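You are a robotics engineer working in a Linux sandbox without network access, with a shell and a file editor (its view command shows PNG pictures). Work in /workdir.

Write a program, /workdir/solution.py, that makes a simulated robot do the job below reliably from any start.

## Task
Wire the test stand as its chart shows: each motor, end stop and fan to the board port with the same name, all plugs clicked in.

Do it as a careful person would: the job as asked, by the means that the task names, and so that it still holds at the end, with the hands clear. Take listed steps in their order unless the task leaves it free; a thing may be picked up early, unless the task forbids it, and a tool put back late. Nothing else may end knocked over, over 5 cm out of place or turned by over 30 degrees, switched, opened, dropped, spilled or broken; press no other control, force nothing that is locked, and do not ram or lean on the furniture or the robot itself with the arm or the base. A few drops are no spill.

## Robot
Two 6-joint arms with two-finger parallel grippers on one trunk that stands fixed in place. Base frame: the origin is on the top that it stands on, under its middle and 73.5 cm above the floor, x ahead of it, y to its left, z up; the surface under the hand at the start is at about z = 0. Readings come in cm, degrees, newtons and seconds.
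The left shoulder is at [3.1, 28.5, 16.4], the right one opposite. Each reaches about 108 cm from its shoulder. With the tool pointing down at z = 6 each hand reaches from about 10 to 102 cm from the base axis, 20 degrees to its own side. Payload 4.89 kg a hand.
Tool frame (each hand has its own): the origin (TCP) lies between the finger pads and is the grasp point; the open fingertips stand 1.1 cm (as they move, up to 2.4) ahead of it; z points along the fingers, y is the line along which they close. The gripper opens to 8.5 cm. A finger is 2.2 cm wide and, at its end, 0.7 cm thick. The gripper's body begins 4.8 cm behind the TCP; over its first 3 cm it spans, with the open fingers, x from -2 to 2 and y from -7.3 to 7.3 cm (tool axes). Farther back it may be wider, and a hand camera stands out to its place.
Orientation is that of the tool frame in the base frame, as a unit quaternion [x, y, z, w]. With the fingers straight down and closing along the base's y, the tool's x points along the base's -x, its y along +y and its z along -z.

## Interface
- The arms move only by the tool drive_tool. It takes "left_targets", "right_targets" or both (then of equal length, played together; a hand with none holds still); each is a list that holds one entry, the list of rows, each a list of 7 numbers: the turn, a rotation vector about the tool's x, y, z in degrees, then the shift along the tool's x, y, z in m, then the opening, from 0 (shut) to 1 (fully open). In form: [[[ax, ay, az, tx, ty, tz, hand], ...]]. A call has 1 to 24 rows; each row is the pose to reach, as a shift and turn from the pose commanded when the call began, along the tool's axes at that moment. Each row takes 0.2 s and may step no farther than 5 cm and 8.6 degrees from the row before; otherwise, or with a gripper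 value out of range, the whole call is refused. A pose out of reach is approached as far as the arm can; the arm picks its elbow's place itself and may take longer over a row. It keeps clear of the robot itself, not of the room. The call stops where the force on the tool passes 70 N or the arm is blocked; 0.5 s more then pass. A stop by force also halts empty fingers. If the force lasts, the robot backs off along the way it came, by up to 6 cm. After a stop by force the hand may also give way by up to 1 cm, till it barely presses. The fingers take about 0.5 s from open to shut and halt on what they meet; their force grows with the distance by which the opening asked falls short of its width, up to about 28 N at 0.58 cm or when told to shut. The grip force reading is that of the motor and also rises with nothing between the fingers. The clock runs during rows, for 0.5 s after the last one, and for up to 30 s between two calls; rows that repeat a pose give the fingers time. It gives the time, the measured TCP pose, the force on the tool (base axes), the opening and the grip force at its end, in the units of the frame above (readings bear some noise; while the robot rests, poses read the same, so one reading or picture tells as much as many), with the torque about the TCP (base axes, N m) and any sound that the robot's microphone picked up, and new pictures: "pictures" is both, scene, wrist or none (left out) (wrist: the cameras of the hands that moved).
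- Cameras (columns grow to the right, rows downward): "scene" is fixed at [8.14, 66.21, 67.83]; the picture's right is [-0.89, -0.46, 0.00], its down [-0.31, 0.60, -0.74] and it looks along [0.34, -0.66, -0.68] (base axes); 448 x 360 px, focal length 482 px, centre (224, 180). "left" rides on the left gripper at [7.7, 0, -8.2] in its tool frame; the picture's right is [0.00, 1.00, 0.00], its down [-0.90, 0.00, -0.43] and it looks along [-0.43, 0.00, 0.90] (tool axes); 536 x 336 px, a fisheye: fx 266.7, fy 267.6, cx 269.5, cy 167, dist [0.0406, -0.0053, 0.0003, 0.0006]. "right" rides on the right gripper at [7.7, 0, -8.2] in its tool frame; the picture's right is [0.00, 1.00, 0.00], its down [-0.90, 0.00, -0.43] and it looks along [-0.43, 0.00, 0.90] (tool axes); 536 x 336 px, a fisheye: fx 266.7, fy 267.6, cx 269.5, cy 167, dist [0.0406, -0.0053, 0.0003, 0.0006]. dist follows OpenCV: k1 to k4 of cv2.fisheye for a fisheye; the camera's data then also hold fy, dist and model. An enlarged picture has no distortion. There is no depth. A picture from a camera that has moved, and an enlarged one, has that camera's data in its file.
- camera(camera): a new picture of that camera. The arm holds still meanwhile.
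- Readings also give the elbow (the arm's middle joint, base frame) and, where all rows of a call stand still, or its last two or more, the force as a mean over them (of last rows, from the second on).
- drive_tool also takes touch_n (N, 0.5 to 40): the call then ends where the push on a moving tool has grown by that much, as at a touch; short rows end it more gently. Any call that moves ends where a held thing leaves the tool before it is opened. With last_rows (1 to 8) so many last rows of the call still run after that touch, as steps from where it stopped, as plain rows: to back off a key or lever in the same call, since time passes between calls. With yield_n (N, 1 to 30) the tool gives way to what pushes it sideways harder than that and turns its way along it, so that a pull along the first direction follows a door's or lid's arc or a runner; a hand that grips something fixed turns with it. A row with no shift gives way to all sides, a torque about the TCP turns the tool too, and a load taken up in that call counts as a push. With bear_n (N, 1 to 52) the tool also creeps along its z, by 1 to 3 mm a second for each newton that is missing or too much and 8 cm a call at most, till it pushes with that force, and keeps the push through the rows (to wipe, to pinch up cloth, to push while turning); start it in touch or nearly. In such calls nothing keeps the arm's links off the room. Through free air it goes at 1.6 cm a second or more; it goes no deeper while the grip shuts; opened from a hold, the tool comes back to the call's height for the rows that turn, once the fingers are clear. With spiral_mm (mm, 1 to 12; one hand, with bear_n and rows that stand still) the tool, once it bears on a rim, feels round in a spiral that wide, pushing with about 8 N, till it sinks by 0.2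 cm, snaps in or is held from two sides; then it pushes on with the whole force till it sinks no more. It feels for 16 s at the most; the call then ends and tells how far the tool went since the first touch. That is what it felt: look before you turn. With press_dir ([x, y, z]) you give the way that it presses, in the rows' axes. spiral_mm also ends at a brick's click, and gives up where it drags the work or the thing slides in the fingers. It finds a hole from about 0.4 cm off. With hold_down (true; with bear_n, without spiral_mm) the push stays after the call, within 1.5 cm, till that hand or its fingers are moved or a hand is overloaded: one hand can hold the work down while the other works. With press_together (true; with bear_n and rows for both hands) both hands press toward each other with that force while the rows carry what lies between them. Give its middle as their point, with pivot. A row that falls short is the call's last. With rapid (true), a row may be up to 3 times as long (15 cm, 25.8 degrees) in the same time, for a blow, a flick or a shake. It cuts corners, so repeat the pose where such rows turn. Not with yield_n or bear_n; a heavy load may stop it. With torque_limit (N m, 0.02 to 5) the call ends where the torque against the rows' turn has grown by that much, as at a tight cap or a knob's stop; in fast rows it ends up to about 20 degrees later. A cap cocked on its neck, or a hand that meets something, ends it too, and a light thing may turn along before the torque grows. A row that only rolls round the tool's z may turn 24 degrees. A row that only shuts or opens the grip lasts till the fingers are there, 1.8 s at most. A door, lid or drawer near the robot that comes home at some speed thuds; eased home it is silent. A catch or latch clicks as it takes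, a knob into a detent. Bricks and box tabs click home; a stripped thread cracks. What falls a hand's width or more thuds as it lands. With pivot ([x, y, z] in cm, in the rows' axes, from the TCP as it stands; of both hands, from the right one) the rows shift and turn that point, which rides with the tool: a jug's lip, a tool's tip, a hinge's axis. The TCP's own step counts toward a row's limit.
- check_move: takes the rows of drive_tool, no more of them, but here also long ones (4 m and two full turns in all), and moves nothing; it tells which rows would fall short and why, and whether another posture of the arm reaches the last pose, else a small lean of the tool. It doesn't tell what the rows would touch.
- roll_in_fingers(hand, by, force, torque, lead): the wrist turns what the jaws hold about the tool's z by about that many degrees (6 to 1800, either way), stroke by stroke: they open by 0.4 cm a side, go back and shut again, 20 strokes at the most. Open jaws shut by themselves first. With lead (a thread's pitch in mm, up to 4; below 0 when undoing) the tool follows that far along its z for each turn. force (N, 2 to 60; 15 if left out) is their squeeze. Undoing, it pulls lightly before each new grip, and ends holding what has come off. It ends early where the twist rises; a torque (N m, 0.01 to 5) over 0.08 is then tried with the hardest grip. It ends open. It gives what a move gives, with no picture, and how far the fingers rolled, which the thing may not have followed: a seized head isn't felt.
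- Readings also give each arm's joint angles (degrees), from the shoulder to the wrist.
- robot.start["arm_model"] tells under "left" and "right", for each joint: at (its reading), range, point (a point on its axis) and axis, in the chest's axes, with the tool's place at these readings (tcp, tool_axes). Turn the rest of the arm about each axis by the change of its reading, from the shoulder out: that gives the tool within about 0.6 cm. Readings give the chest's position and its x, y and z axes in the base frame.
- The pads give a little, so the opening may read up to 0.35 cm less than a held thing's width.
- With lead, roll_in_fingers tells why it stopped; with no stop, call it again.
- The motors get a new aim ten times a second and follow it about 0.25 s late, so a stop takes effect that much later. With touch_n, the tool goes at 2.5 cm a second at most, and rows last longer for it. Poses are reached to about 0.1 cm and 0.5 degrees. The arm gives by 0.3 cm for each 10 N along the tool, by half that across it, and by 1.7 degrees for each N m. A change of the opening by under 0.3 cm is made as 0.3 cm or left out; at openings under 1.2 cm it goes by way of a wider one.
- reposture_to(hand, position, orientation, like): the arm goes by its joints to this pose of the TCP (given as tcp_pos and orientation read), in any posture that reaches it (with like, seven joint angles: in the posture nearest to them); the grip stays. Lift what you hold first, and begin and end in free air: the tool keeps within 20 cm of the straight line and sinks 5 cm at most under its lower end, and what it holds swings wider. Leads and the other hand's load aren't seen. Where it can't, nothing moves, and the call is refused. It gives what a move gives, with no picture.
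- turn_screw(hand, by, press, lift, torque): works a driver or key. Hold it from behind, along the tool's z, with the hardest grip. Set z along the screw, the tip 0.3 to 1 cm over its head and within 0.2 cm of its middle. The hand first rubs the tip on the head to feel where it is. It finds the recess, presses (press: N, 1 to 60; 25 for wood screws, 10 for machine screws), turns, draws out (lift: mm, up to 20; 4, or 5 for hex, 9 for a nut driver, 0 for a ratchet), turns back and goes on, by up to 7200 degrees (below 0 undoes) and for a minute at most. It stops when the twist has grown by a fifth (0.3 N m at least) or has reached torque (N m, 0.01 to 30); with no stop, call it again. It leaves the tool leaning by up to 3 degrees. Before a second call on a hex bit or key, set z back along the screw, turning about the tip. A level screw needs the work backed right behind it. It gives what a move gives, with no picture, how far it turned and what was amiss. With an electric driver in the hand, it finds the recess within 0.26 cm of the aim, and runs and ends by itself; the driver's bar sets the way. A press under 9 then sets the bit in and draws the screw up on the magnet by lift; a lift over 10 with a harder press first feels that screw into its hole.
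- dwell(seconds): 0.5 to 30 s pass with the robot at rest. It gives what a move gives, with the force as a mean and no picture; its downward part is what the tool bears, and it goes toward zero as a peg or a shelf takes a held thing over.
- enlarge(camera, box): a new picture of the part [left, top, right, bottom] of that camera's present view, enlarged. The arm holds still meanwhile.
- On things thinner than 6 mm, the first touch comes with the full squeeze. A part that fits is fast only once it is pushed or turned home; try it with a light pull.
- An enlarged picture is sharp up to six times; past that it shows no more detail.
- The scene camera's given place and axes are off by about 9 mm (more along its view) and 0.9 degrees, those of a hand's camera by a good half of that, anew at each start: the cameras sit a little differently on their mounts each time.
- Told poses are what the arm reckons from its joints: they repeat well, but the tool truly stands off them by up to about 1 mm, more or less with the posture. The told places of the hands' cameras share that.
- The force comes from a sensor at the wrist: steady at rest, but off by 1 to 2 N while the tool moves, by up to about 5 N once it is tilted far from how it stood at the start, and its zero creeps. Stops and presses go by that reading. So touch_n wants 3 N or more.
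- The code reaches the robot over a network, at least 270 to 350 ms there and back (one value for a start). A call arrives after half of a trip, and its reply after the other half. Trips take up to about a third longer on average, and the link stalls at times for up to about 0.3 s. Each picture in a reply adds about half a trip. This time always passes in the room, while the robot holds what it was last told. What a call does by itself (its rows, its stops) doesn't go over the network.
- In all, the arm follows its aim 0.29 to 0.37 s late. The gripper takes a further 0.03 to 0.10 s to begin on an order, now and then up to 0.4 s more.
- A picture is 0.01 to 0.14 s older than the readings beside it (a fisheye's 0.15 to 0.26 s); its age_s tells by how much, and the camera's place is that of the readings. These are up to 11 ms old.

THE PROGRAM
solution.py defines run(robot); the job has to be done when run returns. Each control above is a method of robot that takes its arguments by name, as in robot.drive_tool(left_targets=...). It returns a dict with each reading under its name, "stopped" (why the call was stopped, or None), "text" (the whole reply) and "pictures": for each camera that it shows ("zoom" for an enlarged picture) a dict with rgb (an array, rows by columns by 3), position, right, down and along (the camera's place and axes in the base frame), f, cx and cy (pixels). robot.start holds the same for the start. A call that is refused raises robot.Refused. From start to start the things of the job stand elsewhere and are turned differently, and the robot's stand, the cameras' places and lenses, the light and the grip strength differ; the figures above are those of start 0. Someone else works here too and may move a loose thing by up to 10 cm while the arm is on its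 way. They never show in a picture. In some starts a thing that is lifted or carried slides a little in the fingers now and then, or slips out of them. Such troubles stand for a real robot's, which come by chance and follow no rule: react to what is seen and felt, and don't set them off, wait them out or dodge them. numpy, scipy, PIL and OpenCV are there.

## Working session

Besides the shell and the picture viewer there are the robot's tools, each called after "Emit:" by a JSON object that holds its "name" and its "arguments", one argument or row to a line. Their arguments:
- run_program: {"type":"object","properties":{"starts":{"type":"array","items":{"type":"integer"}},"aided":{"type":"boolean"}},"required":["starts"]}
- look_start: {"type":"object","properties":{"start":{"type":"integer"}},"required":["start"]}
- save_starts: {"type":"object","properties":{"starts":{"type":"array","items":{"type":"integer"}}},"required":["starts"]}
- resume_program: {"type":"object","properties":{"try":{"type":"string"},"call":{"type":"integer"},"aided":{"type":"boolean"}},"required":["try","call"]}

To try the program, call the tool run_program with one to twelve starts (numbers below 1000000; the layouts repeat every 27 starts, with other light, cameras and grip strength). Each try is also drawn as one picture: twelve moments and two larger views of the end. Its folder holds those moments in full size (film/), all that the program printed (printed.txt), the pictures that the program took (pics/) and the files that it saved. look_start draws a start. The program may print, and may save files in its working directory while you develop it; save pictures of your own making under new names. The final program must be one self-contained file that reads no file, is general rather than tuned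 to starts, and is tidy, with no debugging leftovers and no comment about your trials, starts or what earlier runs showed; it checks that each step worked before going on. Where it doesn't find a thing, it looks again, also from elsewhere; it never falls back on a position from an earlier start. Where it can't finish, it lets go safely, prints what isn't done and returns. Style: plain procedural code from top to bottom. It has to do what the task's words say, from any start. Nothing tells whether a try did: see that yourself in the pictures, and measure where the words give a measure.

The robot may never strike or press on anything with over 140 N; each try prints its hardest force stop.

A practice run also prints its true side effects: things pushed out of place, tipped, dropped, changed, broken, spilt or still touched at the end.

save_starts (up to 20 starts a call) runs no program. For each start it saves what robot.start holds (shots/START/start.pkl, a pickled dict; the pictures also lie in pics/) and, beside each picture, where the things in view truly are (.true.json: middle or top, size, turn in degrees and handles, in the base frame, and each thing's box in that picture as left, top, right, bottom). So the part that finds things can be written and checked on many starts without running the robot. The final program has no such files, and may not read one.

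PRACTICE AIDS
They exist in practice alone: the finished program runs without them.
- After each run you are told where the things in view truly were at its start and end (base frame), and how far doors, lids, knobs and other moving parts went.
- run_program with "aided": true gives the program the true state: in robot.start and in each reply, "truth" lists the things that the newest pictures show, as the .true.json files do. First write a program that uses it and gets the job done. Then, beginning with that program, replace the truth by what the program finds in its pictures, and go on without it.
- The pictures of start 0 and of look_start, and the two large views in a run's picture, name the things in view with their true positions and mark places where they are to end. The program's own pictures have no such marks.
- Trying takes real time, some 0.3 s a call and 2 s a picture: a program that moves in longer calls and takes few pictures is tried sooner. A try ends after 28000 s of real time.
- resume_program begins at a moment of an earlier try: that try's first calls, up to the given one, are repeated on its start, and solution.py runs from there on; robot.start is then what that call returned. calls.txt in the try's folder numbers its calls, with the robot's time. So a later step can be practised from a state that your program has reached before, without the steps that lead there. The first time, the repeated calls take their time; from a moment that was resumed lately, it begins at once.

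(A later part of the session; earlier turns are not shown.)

```bash
cd /workdir; python3 -c "
import cv2,numpy as np
ims=[cv2.imread(f'shots/{i}/pics/000_scene.png') for i in range(12,27)]
ims.append(ims[0]*0)
rows=[np.hstack(ims[i*4:i*4+4]) for i in range(4)]
cv2.imwrite('v/a.png',np.vstack(rows))
"; python3 -c "
import json,glob,pickle
for s in range(27):
  d=pickle.load(open(f'shots/{s}/start.pkl','rb'))
  P={}
  for c in ('scene','left','right'):
    for t in json.load(open(f'shots/{s}/pics/000_{c}.true.json'))['things']:
      if 'plug' in t['name']: P[tuple(t['centre'])]=(t['name'][0],t['yaw'],t['tilt'])
  print(s,d['left_tcp_pos'],d['right_tcp_pos'],d['chest position'],d['arm_model']['left']['point'][0],d['pictures']['left']['f'],d['pictures']['left']['cx'],d['pictures']['left']['cy'],d['pictures']['left']['rgb'].shape)
  print('   ',' '.join(f'{v[0]}({k[0]},{k[1]},{k[2]}|{v[1]+90:.0f})' for k,v in sorted(P.items(),key=lambda a:-a[0][1])))
"
```

```text
0 [53.07, 18.26, 37.57] [56.89, -21.05, 31.36] [-0.01, 0.0, 16.39] [6.0, 42.0, 0.0] 266.7 269.5 167.0 (336, 536, 3)
    b(27.4,27.6,0.6|-1) b(27.3,23.8,0.6|-1) r(30.6,10.9,0.6|-33) r(28.2,8.0,0.6|-34) b(35.1,4.3,0.6|-3) b(34.9,0.5,0.6|-3) b(38.6,-11.1,0.6|6) b(39.0,-14.9,0.6|6) y(32.8,-19.9,0.6|-9) y(31.2,-23.0,0.6|-11)
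1 [49.3, 26.63, 38.04] [52.91, -18.54, 36.67] [0.01, 0.01, 16.41] [6.0, 42.0, 0.0] 266.7 269.5 167.0 (336, 536, 3)
    b(37.4,32.8,0.6|4) b(37.7,29.0,0.6|4) r(30.3,12.7,0.6|5) r(30.4,8.9,0.6|4) b(34.3,3.4,0.6|-19) b(33.4,-0.1,0.6|-19) b(37.5,-4.4,0.6|-18) b(36.3,-8.0,0.6|-18) y(28.1,-21.8,0.6|15) y(29.8,-25.2,0.6|15)
2 [60.01, 34.0, 34.1] [53.74, -16.08, 38.73] [0.01, -0.0, 16.4] [6.0, 42.0, 0.0] 266.7 269.5 167.0 (336, 536, 3)
    b(32.2,29.5,0.6|29) b(33.8,26.0,0.6|30) r(33.0,12.4,0.6|-7) r(32.5,8.6,0.6|-7) b(37.9,3.1,0.6|3) b(38.1,-0.7,0.6|3) b(29.7,-2.6,0.6|13) b(30.5,-6.3,0.6|13) y(30.8,-19.1,0.6|-31) y(28.8,-22.4,0.6|-31)
3 [55.37, 8.99, 29.95] [45.68, -32.6, 36.91] [0.0, 0.01, 16.39] [6.0, 42.0, 0.0] 266.7 269.5 167.0 (336, 536, 3)
    b(28.5,21.8,0.6|-33) b(26.4,18.6,0.6|-33) r(26.4,6.7,0.6|-4) b(33.4,6.7,0.6|-1) r(26.1,2.9,0.6|-4) b(33.3,2.9,0.6|-1) b(25.5,-7.5,0.6|0) b(25.5,-11.3,0.6|0) y(29.6,-24.9,0.6|24) y(31.0,-28.5,0.6|26)
4 [53.87, 34.21, 35.73] [57.68, -17.67, 30.43] [-0.01, -0.0, 16.4] [6.0, 42.0, 0.0] 266.7 269.5 167.0 (336, 536, 3)
    b(30.9,32.7,0.6|20) b(32.2,29.1,0.6|20) r(28.5,15.7,0.6|-21) r(27.1,12.1,0.6|-21) b(36.6,11.8,0.6|-5) b(36.2,8.0,0.6|-5) b(36.6,1.6,0.6|11) b(37.3,-2.2,0.6|11) y(37.0,-18.3,0.6|17) y(37.7,-21.7,0.6|18)
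5 [59.51, 21.98, 30.95] [58.55, -27.55, 34.32] [0.02, -0.0, 16.4] [6.0, 42.0, 0.0] 266.7 269.5 167.0 (336, 536, 3)
    b(34.6,30.5,0.6|4) b(34.8,26.7,0.6|4) r(29.6,10.5,0.6|-25) r(28.0,7.1,0.6|-25) b(37.8,3.0,0.6|5) b(38.1,-0.7,0.6|5) b(34.8,-9.2,0.6|14) b(35.6,-13.0,0.6|14) y(36.0,-20.3,0.6|17) y(37.1,-23.9,0.6|17)
6 [51.61, 22.14, 33.92] [48.43, -28.4, 36.03] [-0.0, 0.01, 16.39] [6.0, 42.0, 0.0] 266.7 269.5 167.0 (336, 536, 3)
    b(30.7,25.5,0.6|-16) b(29.6,21.9,0.6|-16) r(39.5,15.4,0.6|-4) r(39.3,11.6,0.6|-3) b(33.6,4.2,0.6|20) b(33.9,0.6,0.6|18) b(35.0,-4.9,0.6|-6) b(35.1,-8.7,0.6|-6) y(33.9,-21.9,0.6|-38) y(31.2,-24.8,0.6|-33)
7 [61.24, 34.61, 29.53] [55.48, -8.43, 31.24] [-0.02, -0.01, 16.39] [6.0, 42.0, 0.0] 266.7 269.5 167.0 (336, 536, 3)
    b(28.9,36.2,0.6|21) b(30.3,32.7,0.6|21) r(32.8,17.4,0.6|18) r(34.2,13.9,0.6|18) b(27.5,9.6,0.6|-11) b(26.5,5.9,0.6|-11) b(26.8,1.8,0.6|29) b(28.7,-1.5,0.6|29) y(31.5,-15.0,0.6|-6) y(31.1,-18.8,0.6|-6)
8 [60.82, 24.8, 32.83] [52.3, -20.34, 36.57] [-0.0, -0.02, 16.41] [6.0, 42.0, 0.0] 266.7 269.5 167.0 (336, 536, 3)
    b(34.2,32.0,0.6|-7) b(33.7,28.2,0.6|-7) r(29.9,11.4,0.6|27) r(31.0,10.2,0.6|38) b(38.0,8.1,0.6|12) b(38.6,4.4,0.6|12) b(36.2,-5.5,0.6|15) b(37.2,-9.2,0.6|14) y(32.1,-21.5,0.6|-17) y(30.9,-25.1,0.6|-17)
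9 [65.43, 35.02, 30.4] [53.05, -18.18, 34.46] [-0.0, 0.0, 16.41] [6.0, 42.0, 0.0] 266.7 269.5 167.0 (336, 536, 3)
    b(26.8,31.1,0.6|9) b(27.4,27.3,0.6|9) r(36.4,16.4,0.6|16) r(37.5,12.7,0.6|16) b(31.9,9.6,0.6|20) b(32.7,5.9,0.6|20) b(29.3,-0.2,0.6|4) b(30.2,-3.4,0.6|-1) y(37.5,-20.2,0.6|20) y(38.8,-23.8,0.6|20)
10 [55.23, 27.43, 30.42] [59.82, -30.69, 33.45] [-0.01, 0.0, 16.4] [6.0, 42.0, 0.0] 266.7 269.5 167.0 (336, 536, 3)
    b(33.2,29.9,0.6|20) b(34.6,26.3,0.6|20) r(37.3,11.5,0.6|-1) r(37.3,7.7,0.6|-1) b(31.9,5.9,0.6|-11) b(31.2,2.2,0.6|-11) b(36.2,-10.8,0.6|15) b(37.2,-14.5,0.6|15) y(31.0,-21.4,0.6|3) y(31.2,-25.2,0.6|3)
11 [49.0, 27.38, 37.2] [52.01, -21.04, 38.25] [-0.0, 0.01, 16.4] [6.0, 42.0, 0.0] 266.7 269.5 167.0 (336, 536, 3)
    b(32.8,32.3,0.6|30) b(34.7,29.0,0.6|30) r(30.3,9.6,0.6|-30) b(37.0,6.9,0.6|17) r(28.4,6.4,0.6|-31) b(38.1,3.3,0.6|17) b(36.6,-8.6,0.6|25) b(38.2,-12.1,0.6|25) y(37.8,-17.3,0.6|-24) y(36.2,-20.7,0.6|-24)
12 [52.92, 49.38, 32.72] [55.15, -10.29, 28.55] [0.0, 0.02, 16.39] [6.0, 42.0, 0.0] 266.7 269.5 167.0 (336, 536, 3)
    b(34.2,40.9,0.6|23) b(36.5,37.0,0.6|25) r(36.4,21.4,0.6|-4) r(36.1,17.6,0.6|-4) b(30.0,13.8,0.6|-4) b(37.1,12.6,0.6|28) b(29.8,10.0,0.6|-4) b(38.9,9.3,0.6|28) y(39.0,-10.2,0.6|-23) y(37.4,-13.6,0.6|-23)
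13 [53.77, 16.03, 31.04] [58.07, -28.6, 32.41] [0.0, -0.01, 16.41] [6.0, 42.0, 0.0] 266.7 269.5 167.0 (336, 536, 3)
    b(39.1,25.7,0.6|0) b(39.1,21.9,0.6|0) r(30.8,7.8,0.6|-6) r(30.3,4.0,0.6|-5) b(36.7,0.0,0.6|-33) b(34.6,-3.2,0.6|-33) b(38.8,-8.1,0.6|6) b(39.2,-11.9,0.6|6) y(32.2,-22.6,0.6|-1) y(32.1,-26.4,0.6|-1)
14 [62.28, 34.48, 34.03] [55.9, -27.62, 30.3] [-0.0, -0.01, 16.4] [6.0, 42.0, 0.0] 266.7 269.5 167.0 (336, 536, 3)
    b(31.2,28.2,0.6|-8) b(30.7,24.4,0.6|-8) r(27.9,9.0,0.6|-15) r(27.7,6.3,0.6|-14) b(36.8,4.0,0.6|-17) b(35.7,0.3,0.6|-17) b(36.9,-7.3,0.6|14) b(37.1,-11.0,0.6|15) y(36.4,-15.7,0.6|31) y(38.4,-18.9,0.6|31)
15 [51.02, 23.36, 30.24] [57.5, -30.57, 29.86] [-0.02, 0.01, 16.41] [6.0, 42.0, 0.0] 266.7 269.5 167.0 (336, 536, 3)
    b(34.4,27.1,0.6|-6) b(34.0,23.3,0.6|-6) r(29.5,10.5,0.6|-10) b(39.0,7.8,0.6|-18) r(28.6,7.3,0.6|-12) b(37.8,4.2,0.6|-18) b(38.8,-8.0,0.6|-26) b(37.1,-11.4,0.6|-26) y(38.0,-22.2,0.6|18) y(38.9,-25.6,0.6|21)
16 [52.93, 18.76, 30.73] [52.25, -20.4, 37.63] [0.0, 0.01, 16.41] [6.0, 42.0, 0.0] 266.7 269.5 167.0 (336, 536, 3)
    b(27.8,27.6,0.6|15) b(28.9,23.9,0.6|15) r(36.8,11.8,0.6|19) r(38.7,8.0,0.6|25) b(36.5,4.1,0.6|-17) b(35.6,0.2,0.6|-13) b(31.1,-5.7,0.6|-7) b(30.6,-9.4,0.6|-7) y(26.7,-18.8,0.6|24) y(28.3,-22.3,0.6|24)
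17 [55.86, 44.28, 32.56] [54.73, -12.26, 31.88] [0.01, 0.01, 16.4] [6.0, 42.0, 0.0] 266.7 269.5 167.0 (336, 536, 3)
    b(24.0,34.9,0.6|20) b(25.3,31.3,0.6|20) r(27.8,16.8,0.6|-22) r(26.4,13.2,0.6|-22) b(25.5,6.9,0.6|-27) b(23.8,3.5,0.6|-27) b(33.3,-0.4,0.6|9) b(33.9,-4.1,0.6|9) y(32.7,-14.8,0.6|-21) y(31.3,-18.4,0.6|-21)
18 [56.59, 22.55, 32.46] [53.0, -18.47, 29.74] [-0.01, -0.02, 16.39] [6.0, 42.0, 0.0] 266.7 269.5 167.0 (336, 536, 3)
    b(36.8,33.6,0.6|34) b(38.6,30.2,0.6|33) r(36.1,11.8,0.6|2) r(36.2,8.0,0.6|2) b(29.9,5.1,0.6|14) b(30.9,1.4,0.6|14) b(38.6,1.3,0.6|13) b(39.4,-2.4,0.6|13) y(39.5,-25.1,0.6|-1) y(39.4,-28.9,0.6|-1)
19 [53.89, 15.64, 37.43] [60.85, -35.02, 31.57] [0.0, -0.01, 16.41] [6.0, 42.0, 0.0] 266.7 269.5 167.0 (336, 536, 3)
    b(36.1,26.0,0.6|-28) b(34.3,22.7,0.6|-28) r(30.4,5.9,0.6|-13) r(29.5,2.2,0.6|-13) b(38.7,-1.5,0.6|-2) b(38.6,-5.3,0.6|-2) b(38.6,-9.5,0.6|11) b(39.3,-13.2,0.6|11) y(29.5,-25.1,0.6|7) y(30.0,-28.9,0.6|7)
20 [53.26, 17.6, 37.92] [50.33, -24.78, 32.06] [0.01, 0.0, 16.41] [6.0, 42.0, 0.0] 266.7 269.5 167.0 (336, 536, 3)
    b(28.9,26.9,0.6|-5) b(28.6,23.2,0.6|-5) r(36.0,10.6,0.6|4) r(37.1,6.9,0.6|4) b(38.5,3.4,0.6|-1) b(38.5,-0.4,0.6|-1) b(29.5,-5.7,0.6|20) b(30.8,-9.4,0.7|20) y(37.2,-22.6,0.6|-20) y(35.9,-26.2,0.6|-20)
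21 [52.48, 19.96, 28.76] [52.53, -19.73, 35.93] [-0.01, 0.0, 16.4] [6.0, 42.0, 0.0] 266.7 269.5 167.0 (336, 536, 3)
    b(32.7,27.6,0.6|36) b(34.9,24.5,0.6|35) r(29.8,10.4,0.6|-3) b(36.5,9.3,0.6|18) r(29.7,6.6,0.6|-3) b(37.7,5.7,0.6|18) b(39.3,1.3,0.6|-16) b(38.3,-2.4,0.6|-16) y(37.9,-7.5,0.6|14) y(38.9,-11.1,0.6|14)
22 [47.19, 5.53, 39.01] [55.76, -43.76, 36.44] [-0.03, -0.02, 16.39] [6.0, 42.0, 0.0] 266.7 269.5 167.0 (336, 536, 3)
    b(25.2,17.7,0.6|4) b(25.5,13.9,0.6|4) r(34.8,1.4,0.6|20) r(36.1,-2.1,0.6|20) b(38.8,-6.2,0.6|7) b(39.3,-10.0,0.6|7) b(29.5,-13.7,0.6|8) b(30.0,-17.5,0.6|8) y(31.1,-32.2,0.6|-18) y(30.3,-34.0,0.6|-12)
23 [56.11, 1.81, 35.46] [54.33, -38.74, 29.67] [0.01, -0.0, 16.39] [6.0, 42.0, 0.0] 266.7 269.5 167.0 (336, 536, 3)
    b(39.1,20.1,0.6|-21) b(37.7,16.5,0.6|-21) r(34.7,0.7,0.6|-4) r(34.4,-3.1,0.6|-4) b(30.6,-6.8,0.6|-1) b(30.6,-10.6,0.6|-1) b(37.6,-17.5,0.6|19) b(38.8,-21.0,0.6|19) y(30.1,-31.2,0.6|-19) y(27.0,-34.7,0.6|-19)
24 [61.59, 20.86, 32.33] [51.37, -22.54, 35.93] [0.02, -0.01, 16.41] [6.0, 42.0, 0.0] 266.7 269.5 167.0 (336, 536, 3)
    b(34.2,31.5,0.6|-15) b(33.2,27.8,0.6|-15) r(27.6,8.9,0.6|-20) r(27.0,6.6,0.6|-15) b(33.8,4.9,0.6|-13) b(33.0,1.2,0.6|-13) b(38.9,-7.5,0.6|-2) b(38.7,-11.3,0.6|-2) y(26.2,-19.1,0.6|25) y(28.3,-21.9,0.6|28)
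25 [56.52, 20.21, 30.98] [58.49, -23.74, 36.59] [0.0, -0.01, 16.38] [6.0, 42.0, 0.0] 266.7 269.5 167.0 (336, 536, 3)
    b(30.0,26.1,0.6|-13) b(29.1,22.4,0.6|-13) r(39.6,10.9,0.6|-6) r(39.1,7.1,0.6|-6) b(34.8,3.3,0.6|21) b(35.2,0.6,0.6|25) b(34.7,-4.0,0.6|0) b(34.7,-7.9,0.6|0) y(28.0,-18.8,0.6|-38) y(25.7,-21.9,0.6|-37)
26 [57.04, 18.54, 32.65] [62.69, -25.37, 30.09] [0.0, -0.02, 16.38] [6.0, 42.0, 0.0] 266.7 269.5 167.0 (336, 536, 3)
    b(35.9,27.1,0.6|-28) b(34.2,23.7,0.6|-28) r(33.7,11.7,0.6|12) r(34.0,8.0,0.6|10) b(38.3,4.1,0.6|0) b(32.4,2.1,0.6|11) b(38.3,0.4,0.6|-4) b(33.1,-2.0,0.6|10) y(37.9,-20.2,0.6|10) y(38.5,-24.0,0.6|10)
```

View /workdir/v/a.png

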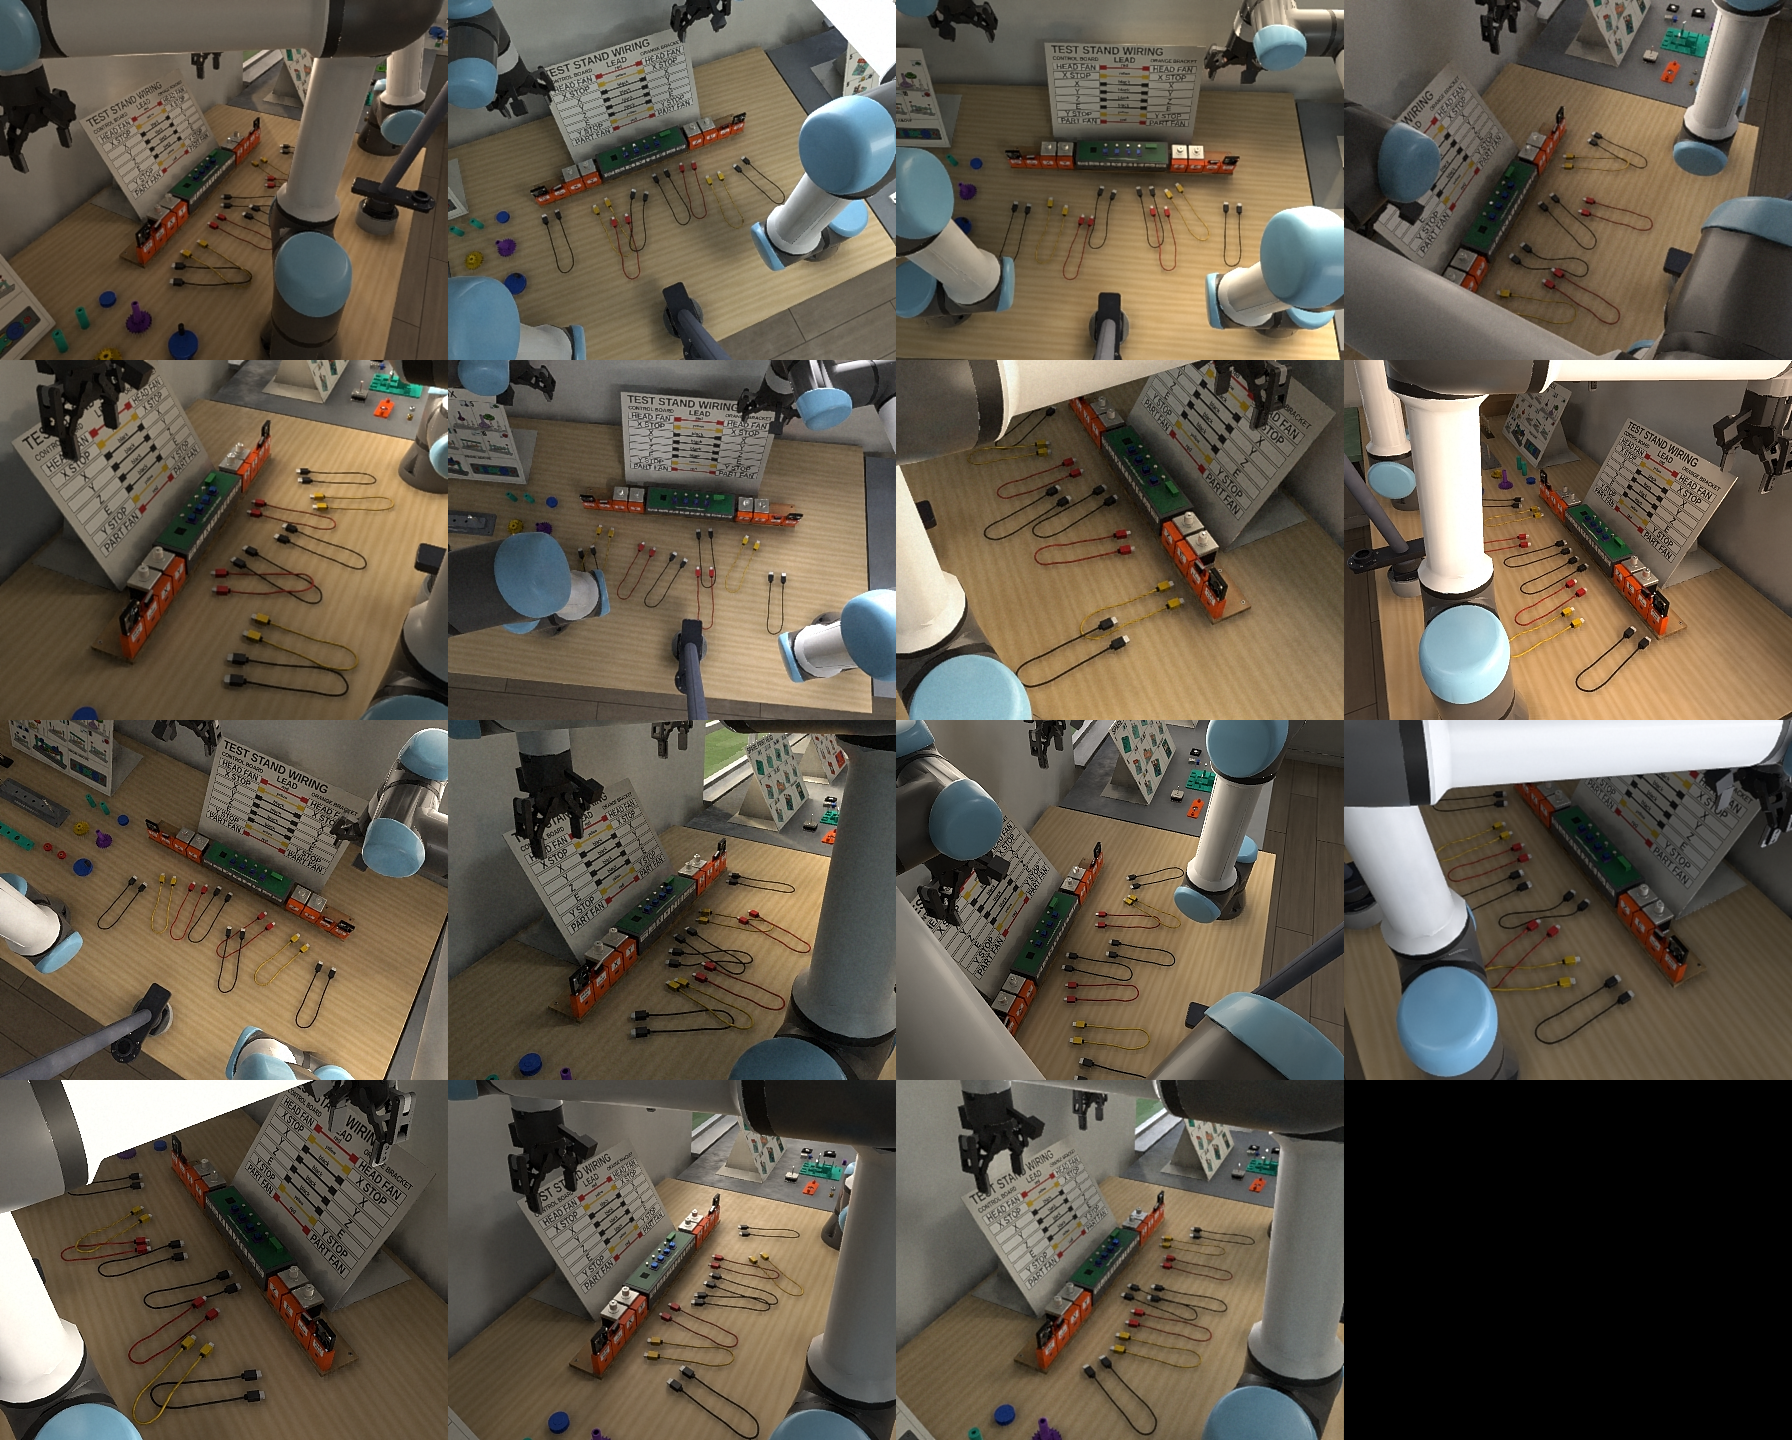

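```bash
mkdir -p /workdir/dev; cd /workdir; cat > dev/base0.py <<'EOF'
import numpy as np, cv2, pickle, time
from scipy.spatial.transform import Rotation as Rot

class St: pass
S=St()
DOWN=Rot.from_quat([0,1,0,0])
def ori(yaw=0,pitch=0,roll=0):
    return Rot.from_euler('z',yaw,degrees=True)*Rot.from_euler('y',-pitch,degrees=True)*Rot.from_euler('x',roll,degrees=True)*DOWN
def init(robot):
    S.robot=robot; S.r=robot.start; S.n=0
    S.cmd={h:[np.array(S.r[h+'_tcp_pos'],float),Rot.from_quat(S.r[h+'_orientation']),min(1,S.r[h+'_gripper_width']/8.5)] for h in ('left','right')}
def meas(h): return np.array(S.r[h+'_tcp_pos'],float),Rot.from_quat(S.r[h+'_orientation'])
def move(h,p=None,R=None,g=None,step=4.0,hold=0,**kw):
    p0,R0,g0=S.cmd[h]
    p=p0 if p is None else np.array(p,float); R=R0 if R is None else R; g=g0 if g is None else g
    rv=(R0.inv()*R).as_rotvec(degrees=True); d=R0.inv().apply(p-p0)
    n=max(1,int(np.ceil(max(np.linalg.norm(d)/step,np.linalg.norm(rv)/8))))
    if n+hold>24:
        move(h,(p0+p)/2,R0*Rot.from_rotvec(rv/2,degrees=True),g,step); return move(h,p,R,g,step,hold,**kw)
    rows=[[*(rv*k/n),*(d*k/n/100),g] for k in list(range(1,n+1))+[n]*hold]
    r=S.robot.drive_tool(**{h+'_targets':[[[float(x) for x in a] for a in rows]]},**kw)
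    S.r=r
    S.cmd[h]=[p,R,g]
    if r['stopped']:
        print('STOP',r['stopped']); S.cmd[h]=[*meas(h),g]
    pm,Rm=meas(h)
    print(f"t={r['clock']} {h} cmd {np.round(p,2)} got {pm} rot {np.round((Rm*R.inv()).as_rotvec(degrees=True),2)} F {r[h+'_ft_force']} T {r[h+'_ft_torque']} w {r[h+'_gripper_width']} gf {r[h+'_grasp_force']}")
    return r
def keep(r,name):
    for c,p in r['pictures'].items():
        pickle.dump({'pic':p,'r':{k:v for k,v in r.items() if k!='pictures'}},open(f'{name}_{c}.pkl','wb'))
        cv2.imwrite(f'{name}_{c}.png',p['rgb'][:,:,::-1])
def snap(h,name):
    r=S.robot.camera(camera=h); keep(r,name); return r
def zoom(h,box,name):
    r=S.robot.enlarge(camera=h,box=box); keep(r,name); return r
EOF
cat dev/base0.py > solution.py; cat >> solution.py <<'EOF'
def run(robot):
    init(robot)
    print(robot.start.get('truth'))
    move('right',[35,-30,32],ori())
    move('left',[35,15,30],ori())
    r=snap('left','a'); print(r['text']); print(r.keys())
    r=zoom('left',[168,100,368,230],'az'); print(r['text']); print({k:(v if k!='rgb' else v.shape) for k,v in r['pictures']['zoom'].items()})
    for i,y in enumerate([20,8,0,-8,-20]):
        move('left',[38,y,8],ori(0,15))
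        r=snap('left',f'b{i}')
        zoom('left',[168,100,368,230],f'b{i}z')
    print(r.get('truth'))
    move('left',[30,0,6],ori(0,0),g=0.3)
    snap('left','c')
    zoom('left',[168,100,368,230],'cz')
    print(S.r['text'])
EOF
```

```text
(no output)
```

Emit:
{"name": "run_program", "arguments": {
  "starts": [0],
  "aided": true
}}

```text
start 0: the program ran to its end; ended at 21 s after 22 calls; force stops 0; side effects: none; picture: runs/004_start0/film.png
truly, at the start (base frame, cm): red fan lead middle [21.6, 14.7, 0.4]; red lead plug middle [30.6, 10.9, 0.6], turned -123.0 degrees; red lead plug middle [28.2, 8.0, 0.6], turned -124.0 degrees; yellow end stop lead middle [22.9, -19.2, 0.2]; yellow lead plug middle [32.8, -19.9, 0.6], turned -99.0 degrees; yellow lead plug middle [31.2, -23.0, 0.6], turned -101.0 degrees; black motor lead middle [25.6, 2.9, 0.2]; black lead plug middle [35.1, 4.3, 0.6], turned -93.0 degrees; black lead plug middle [34.9, 0.5, 0.6], turned -93.0 degrees; black motor lead middle [17.9, 25.9, 0.2]; black lead plug middle [27.4, 27.6, 0.6], turned -91.0 degrees; black lead plug middle [27.3, 23.8, 0.6], turned -91.0 degrees; black motor lead middle [29.6, -13.3, 0.4]; black lead plug middle [38.6, -11.1, 0.6], turned -84.0 degrees; black lead plug middle [39.0, -14.9, 0.6], turned -84.0 degrees; black motor lead middle [23.1, -27.8, 0.2]
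truly, at the end (base frame, cm): red fan lead middle [21.6, 14.7, 0.4]; red lead plug middle [30.6, 10.9, 0.6], turned -123.0 degrees; red lead plug middle [28.2, 8.0, 0.6], turned -124.0 degrees; yellow end stop lead middle [22.9, -19.2, 0.2]; yellow lead plug middle [32.8, -19.9, 0.6], turned -99.0 degrees; yellow lead plug middle [31.2, -23.0, 0.6], turned -101.0 degrees; black motor lead middle [25.6, 2.9, 0.2]; black lead plug middle [35.1, 4.3, 0.6], turned -93.0 degrees; black lead plug middle [34.9, 0.5, 0.6], turned -93.0 degrees; black motor lead middle [17.9, 25.9, 0.2]; black lead plug middle [27.4, 27.6, 0.6], turned -91.0 degrees; black lead plug middle [27.3, 23.8, 0.6], turned -91.0 degrees; black motor lead middle [29.6, -13.3, 0.4]; black lead plug middle [38.6, -11.1, 0.6], turned -84.0 degrees; black lead plug middle [39.0, -14.9, 0.6], turned -84.0 degrees; black motor lead middle [23.1, -27.8, 0.2]
e': 'yellow lead plug', 'centre': [31.2, -23.0, 0.6], 'size': [1.4, 1.2, 3.3], 'yaw': -101.0, 'tilt': 90, 'foot_top_z': [0.0, 1.2]}, {'name': 'black motor lead', 'centre': [25.6, 2.9, 0.2], 'corners': [[19.4, 1.8, 0.2], [33.3, 0.6, 0.6], [33.5, 4.4, 0.6], [19.0, 4.7, 0.2]], 'top_z': 0.6}, {'name': 'black lead plug', 'centre': [35.1, 4.3, 0.6], 'size': [1.4, 1.2, 3.3], 'yaw': -93.0, 'tilt': 90, 'foot_top_z': [0.0, 1.2]}, {'name': 'black lead plug', 'centre': [34.9, 0.5, 0.6], 'size': [1.4, 1.2, 3.3], 'yaw': -93.0, 'tilt': 90, 'foot_top_z': [0.0, 1.2]}, {'name': 'black motor lead', 'centre': [17.9, 25.9, 0.2], 'corners': [[11.5, 24.9, 0.2], [25.7, 23.8, 0.6], [25.8, 27.6, 0.6], [11.2, 27.6, 0.2]], 'top_z': 0.6}, {'name': 'black lead plug', 'centre': [27.4, 27.6, 0.6], 'size': [1.4, 1.2, 3.3], 'yaw': -91.0, 'tilt': 90, 'foot_top_z': [0.0, 1.2]}, {'name':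 'black lead plug', 'centre': [27.3, 23.8, 0.6], 'size': [1.4, 1.2, 3.3], 'yaw': -91.0, 'tilt': 90, 'foot_top_z': [0.0, 1.2]}, {'name': 'black motor lead', 'centre': [29.6, -13.3, 0.4], 'corners': [[23.8, -11.2, 0.5], [24.2, -15.4, 0.2], [37.4, -15.1, 0.6], [37.0, -11.3, 0.6]], 'top_z': 0.8}, {'name': 'black lead plug', 'centre': [38.6, -11.1, 0.6], 'size': [1.4, 1.2, 3.3], 'yaw': -84.0, 'tilt': 90, 'foot_top_z': [0.0, 1.2]}, {'name': 'black lead plug', 'centre': [39.0, -14.9, 0.6], 'size': [1.4, 1.2, 3.3], 'yaw': -84.0, 'tilt': 90, 'foot_top_z': [0.0, 1.2]}, {'name': 'black motor lead', 'centre': [23.1, -27.8, 0.2], 'corners': [[16.9, -28.0, 0.2], [30.4, -31.5, 0.6], [31.1, -27.9, 0.6], [16.8, -25.0, 0.2]], 'top_z': 0.6}]
t=20.1 left cmd [30.  0.  6.] got [29.93 -0.    6.05] rot [-0.46 -0.11 -0.11] F [-0.6, -0.1, 0.0] T [0.02, -0.08, 0.0] w 2.51 gf 0.1
clock: 20.1
left_tcp_pos: [29.93, -0.0, 6.05]
left_orientation: [0.001, 1.0, -0.004, 0.001]
left_ft_force: [-0.6, -0.1, 0.0]
left_ft_torque: [0.02, -0.08, 0.0]
left_gripper_width: 2.51
left_grasp_force: 0.1
left_joint angles: [44.1, 11.7, 0.0, 123.5, 135.6, 89.8, 44.0]
left_elbow: [11.7, 35.5, 58.0]
right_tcp_pos: [35.03, -29.96, 32.01]
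right_orientation: [0.0, 1.0, 0.0, -0.001]
right_ft_force: [0.3, -0.1, 0.2]
right_ft_torque: [0.02, 0.05, 0.01]
right_gripper_width: 8.51
right_grasp_force: 0.0
right_joint angles: [-2.7, -29.1, 0.0, 115.2, 86.0, 90.0, -2.7]
right_elbow: [-14.59, -40.3, 53.51]
left joints allow a turn about the tool's z of: [220.0, -130.0]
chest position: [-0.01, 0.0, 16.39]
chest axes: [[1.0, 0.0001, 0.0], [-0.0001, 1.0, 0.0], [0.0, 0.0, 1.0]]
```

```bash
cd /workdir; ls runs/004_start0 runs/004_start0/*/; cut -c1-600 runs/004_start0/printed.txt; cat runs/004_start0/calls.txt | cut -c1-200
cat > dev/mont.py <<'EOF'
import sys,cv2,numpy as np
out,cols,sc=sys.argv[1],int(sys.argv[2]),float(sys.argv[3])
ims=[cv2.imread(f) for f in sys.argv[4:]]
ims=[cv2.resize(i,None,fx=sc,fy=sc,interpolation=cv2.INTER_CUBIC if sc>1 else cv2.INTER_AREA) for i in ims]
H=max(i.shape[0] for i in ims);W=max(i.shape[1] for i in ims)
rows=(len(ims)+cols-1)//cols
M=np.zeros((rows*H,cols*W,3),np.uint8)
for k,i in enumerate(ims):
    i=i.copy();cv2.putText(i,'/'.join(sys.argv[4+k].split('/')[-2:])[-36:],(3,12),0,0.4,(255,255,0),1)
    M[k//cols*H:k//cols*H+i.shape[0],k%cols*W:k%cols*W+i.shape[1]]=i
cv2.imwrite(out,M)
EOF
```

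```text
runs/004_start0:
a_left.pkl
a_left.png
az_zoom.pkl
az_zoom.png
b0_left.pkl
b0_left.png
b0z_zoom.pkl
b0z_zoom.png
b1_left.pkl
b1_left.png
b1z_zoom.pkl
b1z_zoom.png
b2_left.pkl
b2_left.png
b2z_zoom.pkl
b2z_zoom.png
b3_left.pkl
b3_left.png
b3z_zoom.pkl
b3z_zoom.png
b4_left.pkl
b4_left.png
b4z_zoom.pkl
b4z_zoom.png
c_left.pkl
c_left.png
calls.txt
cz_zoom.pkl
cz_zoom.png
film
film.png
pics
printed.txt
solution.py

runs/004_start0/film/:
00_0s.png
01_0s.png
02_7s.png
03_7s.png
04_7s.png
05_12s.png
06_12s.png
07_18s.png
08_18s.png
09_18s.png
10_21s.png
11_21s.png

runs/004_start0/pics/:
000_left.json
000_left.png
000_right.json
000_right.png
000_scene.json
000_scene.png
003_left.json
003_left.png
004_zoom.json
004_zoom.png
007_left.json
007_left.png
008_zoom.json
008_zoom.png
010_left.json
010_left.png
011_zoom.json
011_zoom.png
013_left.json
013_left.png
015_zoom.json
015_zoom.png
017_left.json
017_left.png
018_zoom.json
018_zoom.png
020_left.json
020_left.png
021_zoom.json
021_zoom.png
024_left.json
024_left.png
025_zoom.json
025_zoom.png
[{'name': 'red fan lead', 'centre': [21.6, 14.7, 0.4], 'corners': [[15.4, 17.5, 0.2], [26.9, 8.9, 0.6], [29.3, 11.7, 0.6], [16.7, 19.6, 0.4]], 'top_z': 0.6}, {'name': 'red lead plug', 'centre': [30.6, 10.9, 0.6], 'size': [1.4, 1.2, 3.3], 'yaw': -123.0, 'tilt': 90, 'foot_top_z': [0.0, 1.2]}, {'name': 'red lead plug', 'centre': [28.2, 8.0, 0.6], 'size': [1.4, 1.2, 3.3], 'yaw': -124.0, 'tilt': 90, 'foot_top_z': [0.0, 1.2]}, {'name': 'yellow end stop lead', 'centre': [22.9, -19.2, 0.2], 'corners': [[16.6, -19.0, 0.2], [29.7, -22.7, 0.6], [31.2, -19.7, 0.6], [17.1, -16.2, 0.2]], 'top_z': 0.6}, {'na
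t=2.0 right cmd [ 35. -30.  32.] got [ 34.99 -29.96  32.01] rot [ 0.11 -0.11  0.  ] F [0.2, -0.2, 0.3] T [0.02, 0.05, 0.01] w 8.51 gf 0.0
t=4.1 left cmd [35. 15. 30.] got [34.98 15.01 30.02] rot [ 0.11 -0.11  0.11] F [-0.2, 0.4, 0.3] T [-0.05, -0.01, 0.0] w 8.51 gf 0.0
taken
dict_keys(['stopped', 'text', 'taken', 'truth', 'pictures'])
2.52 times; it has an f, cx and cy of its own
{'position': array([27.29, 14.91, 38.19]), 'right': array([-0.0029,  1.    ,  0.0039]), 'down': array([9.032e-01, 9.000e-04, 4.293e-01]), 'along': array([ 0.4292,  0.0047, -0.9032]), 'f': 672.0, 'cx': 272.2, 'cy': 273.3, 'age_s': 0.253, 'rgb': (536, 536, 3)}
t=7.3 left cmd [38. 20.  8.] got [37.96 19.96  8.06] rot [-0.24  0.07  0.08] F [0.0, -0.1, 0.4] T [0.02, 0.02, 0.01] w 8.51 gf 0.0
t=9.8 left cmd [38.  8.  8.] got [37.92  8.02  8.04] rot [ 0.1  -0.06  0.13] F [0.1, 0.7, 0.5] T [-0.11, 0.03, -0.05] w 8.51 gf 0.0
t=12.1 left cmd [38.  0.  8.] got [37.96 -0.    8.01] rot [ 0.1  -0.06  0.13] F [-0.4, 0.6, 0.2] T [-0.11, -0.04, -0.04] w 8.51 gf 0.0
t=14.5 left cmd [38. -8.  8.] got [37.97 -8.05  8.02] rot [-0.01 -0.06  0.11] F [-0.3, 0.7, 0.4] T [-0.13, -0.03, -0.04] w 8.51 gf 0.1
t=17.0 left cmd [ 38. -20.   8.] got [ 37.91 -19.99   8.05] rot [-0.01 -0.06  0.11] F [0.0, 0.8, 0.1] T [-0.12, 0.01, -0.04] w 8.51 gf 0.0
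[{'name': 'red fan lead', 'centre': [21.6, 14.7, 0.4], 'corners': [[15.4, 17.5, 0.2], [26.9, 8.9, 0.6], [29.3, 11.7, 0.6], [16.7, 19.6, 0.4]], 'top_z': 0.6}, {'name': 'red lead plug', 'centre': [30.6, 10.9, 0.6], 'size': [1.4, 1.2, 3.3], 'yaw': -123.0, 'tilt': 90, 'foot_top_z': [0.0, 1.2]}, {'name': 'red lead plug', 'centre': [28.2, 8.0, 0.6], 'size': [1.4, 1.2, 3.3], 'yaw': -124.0, 'tilt': 90, 'foot_top_z': [0.0, 1.2]}, {'name': 'yellow end stop lead', 'centre': [22.9, -19.2, 0.2], 'corners': [[16.6, -19.0, 0.2], [29.7, -22.7, 0.6], [31.2, -19.7, 0.6], [17.1, -16.2, 0.2]], 'top_z': 0.6}, {'na
t=20.1 left cmd [30.  0.  6.] got [29.93 -0.    6.05] rot [-0.46 -0.11 -0.11] F [-0.6, -0.1, 0.0] T [0.02, -0.08, 0.0] w 2.51 gf 0.1
clock: 20.1
left_tcp_pos: [29.93, -0.0, 6.05]
left_orientation: [0.001, 1.0, -0.004, 0.001]
left_ft_force: [-0.6, -0.1, 0.0]
left_ft_torque: [0.02, -0.08, 0.0]
left_gripper_width: 2.51
left_grasp_force: 0.1
left_joint angles: [44.1, 11.7, 0.0, 123.5, 135.6, 89.8, 44.0]
left_elbow: [11.7, 35.5, 58.0]
right_tcp_pos: [35.03, -29.96, 32.01]
right_orientation: [0.0, 1.0, 0.0, -0.001]
right_ft_force: [0.3, -0.1, 0.2]
right_ft_torque: [0.02, 0.05, 0.01]
right_gripper_width: 8.51
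right_grasp_force: 0.0
right_joint angles: [-2.7, -29.1, 0.0, 115.2, 86.0, 90.0, -2.7]
right_elbow: [-14.59, -40.3, 53.51]
left joints allow a turn about the tool's z of: [220.0, -130.0]
chest position: [-0.01, 0.0, 16.39]
chest axes: [[1.0, 0.0001, 0.0], [-0.0001, 1.0, 0.0], [0.0, 0.0, 1.0]]
1 2.0 s drive_tool
2 4.1 s drive_tool
3 4.5 s camera
4 5.0 s enlarge
5 7.3 s drive_tool
6 7.6 s camera
7 8.1 s enlarge
8 9.8 s drive_tool
9 10.1 s camera
10 10.6 s enlarge
11 12.1 s drive_tool
12 12.5 s camera
13 12.9 s enlarge
14 14.5 s drive_tool
15 14.8 s camera
16 15.3 s enlarge
17 17.0 s drive_tool
18 17.3 s camera
19 17.8 s enlarge
20 20.1 s drive_tool
21 20.4 s camera
22 20.9 s enlarge
```

```bash
cd /workdir/runs/004_start0; python3 ../../dev/mont.py ../../v/a.png 3 1.2 a_left.png b0_left.png b1_left.png b2_left.png b3_left.png b4_left.png c_left.png;  python3 ../../dev/mont.py ../../v/b.png 3 1.2 b?z_zoom.png cz_zoom.png
```

```text
(no output)
```

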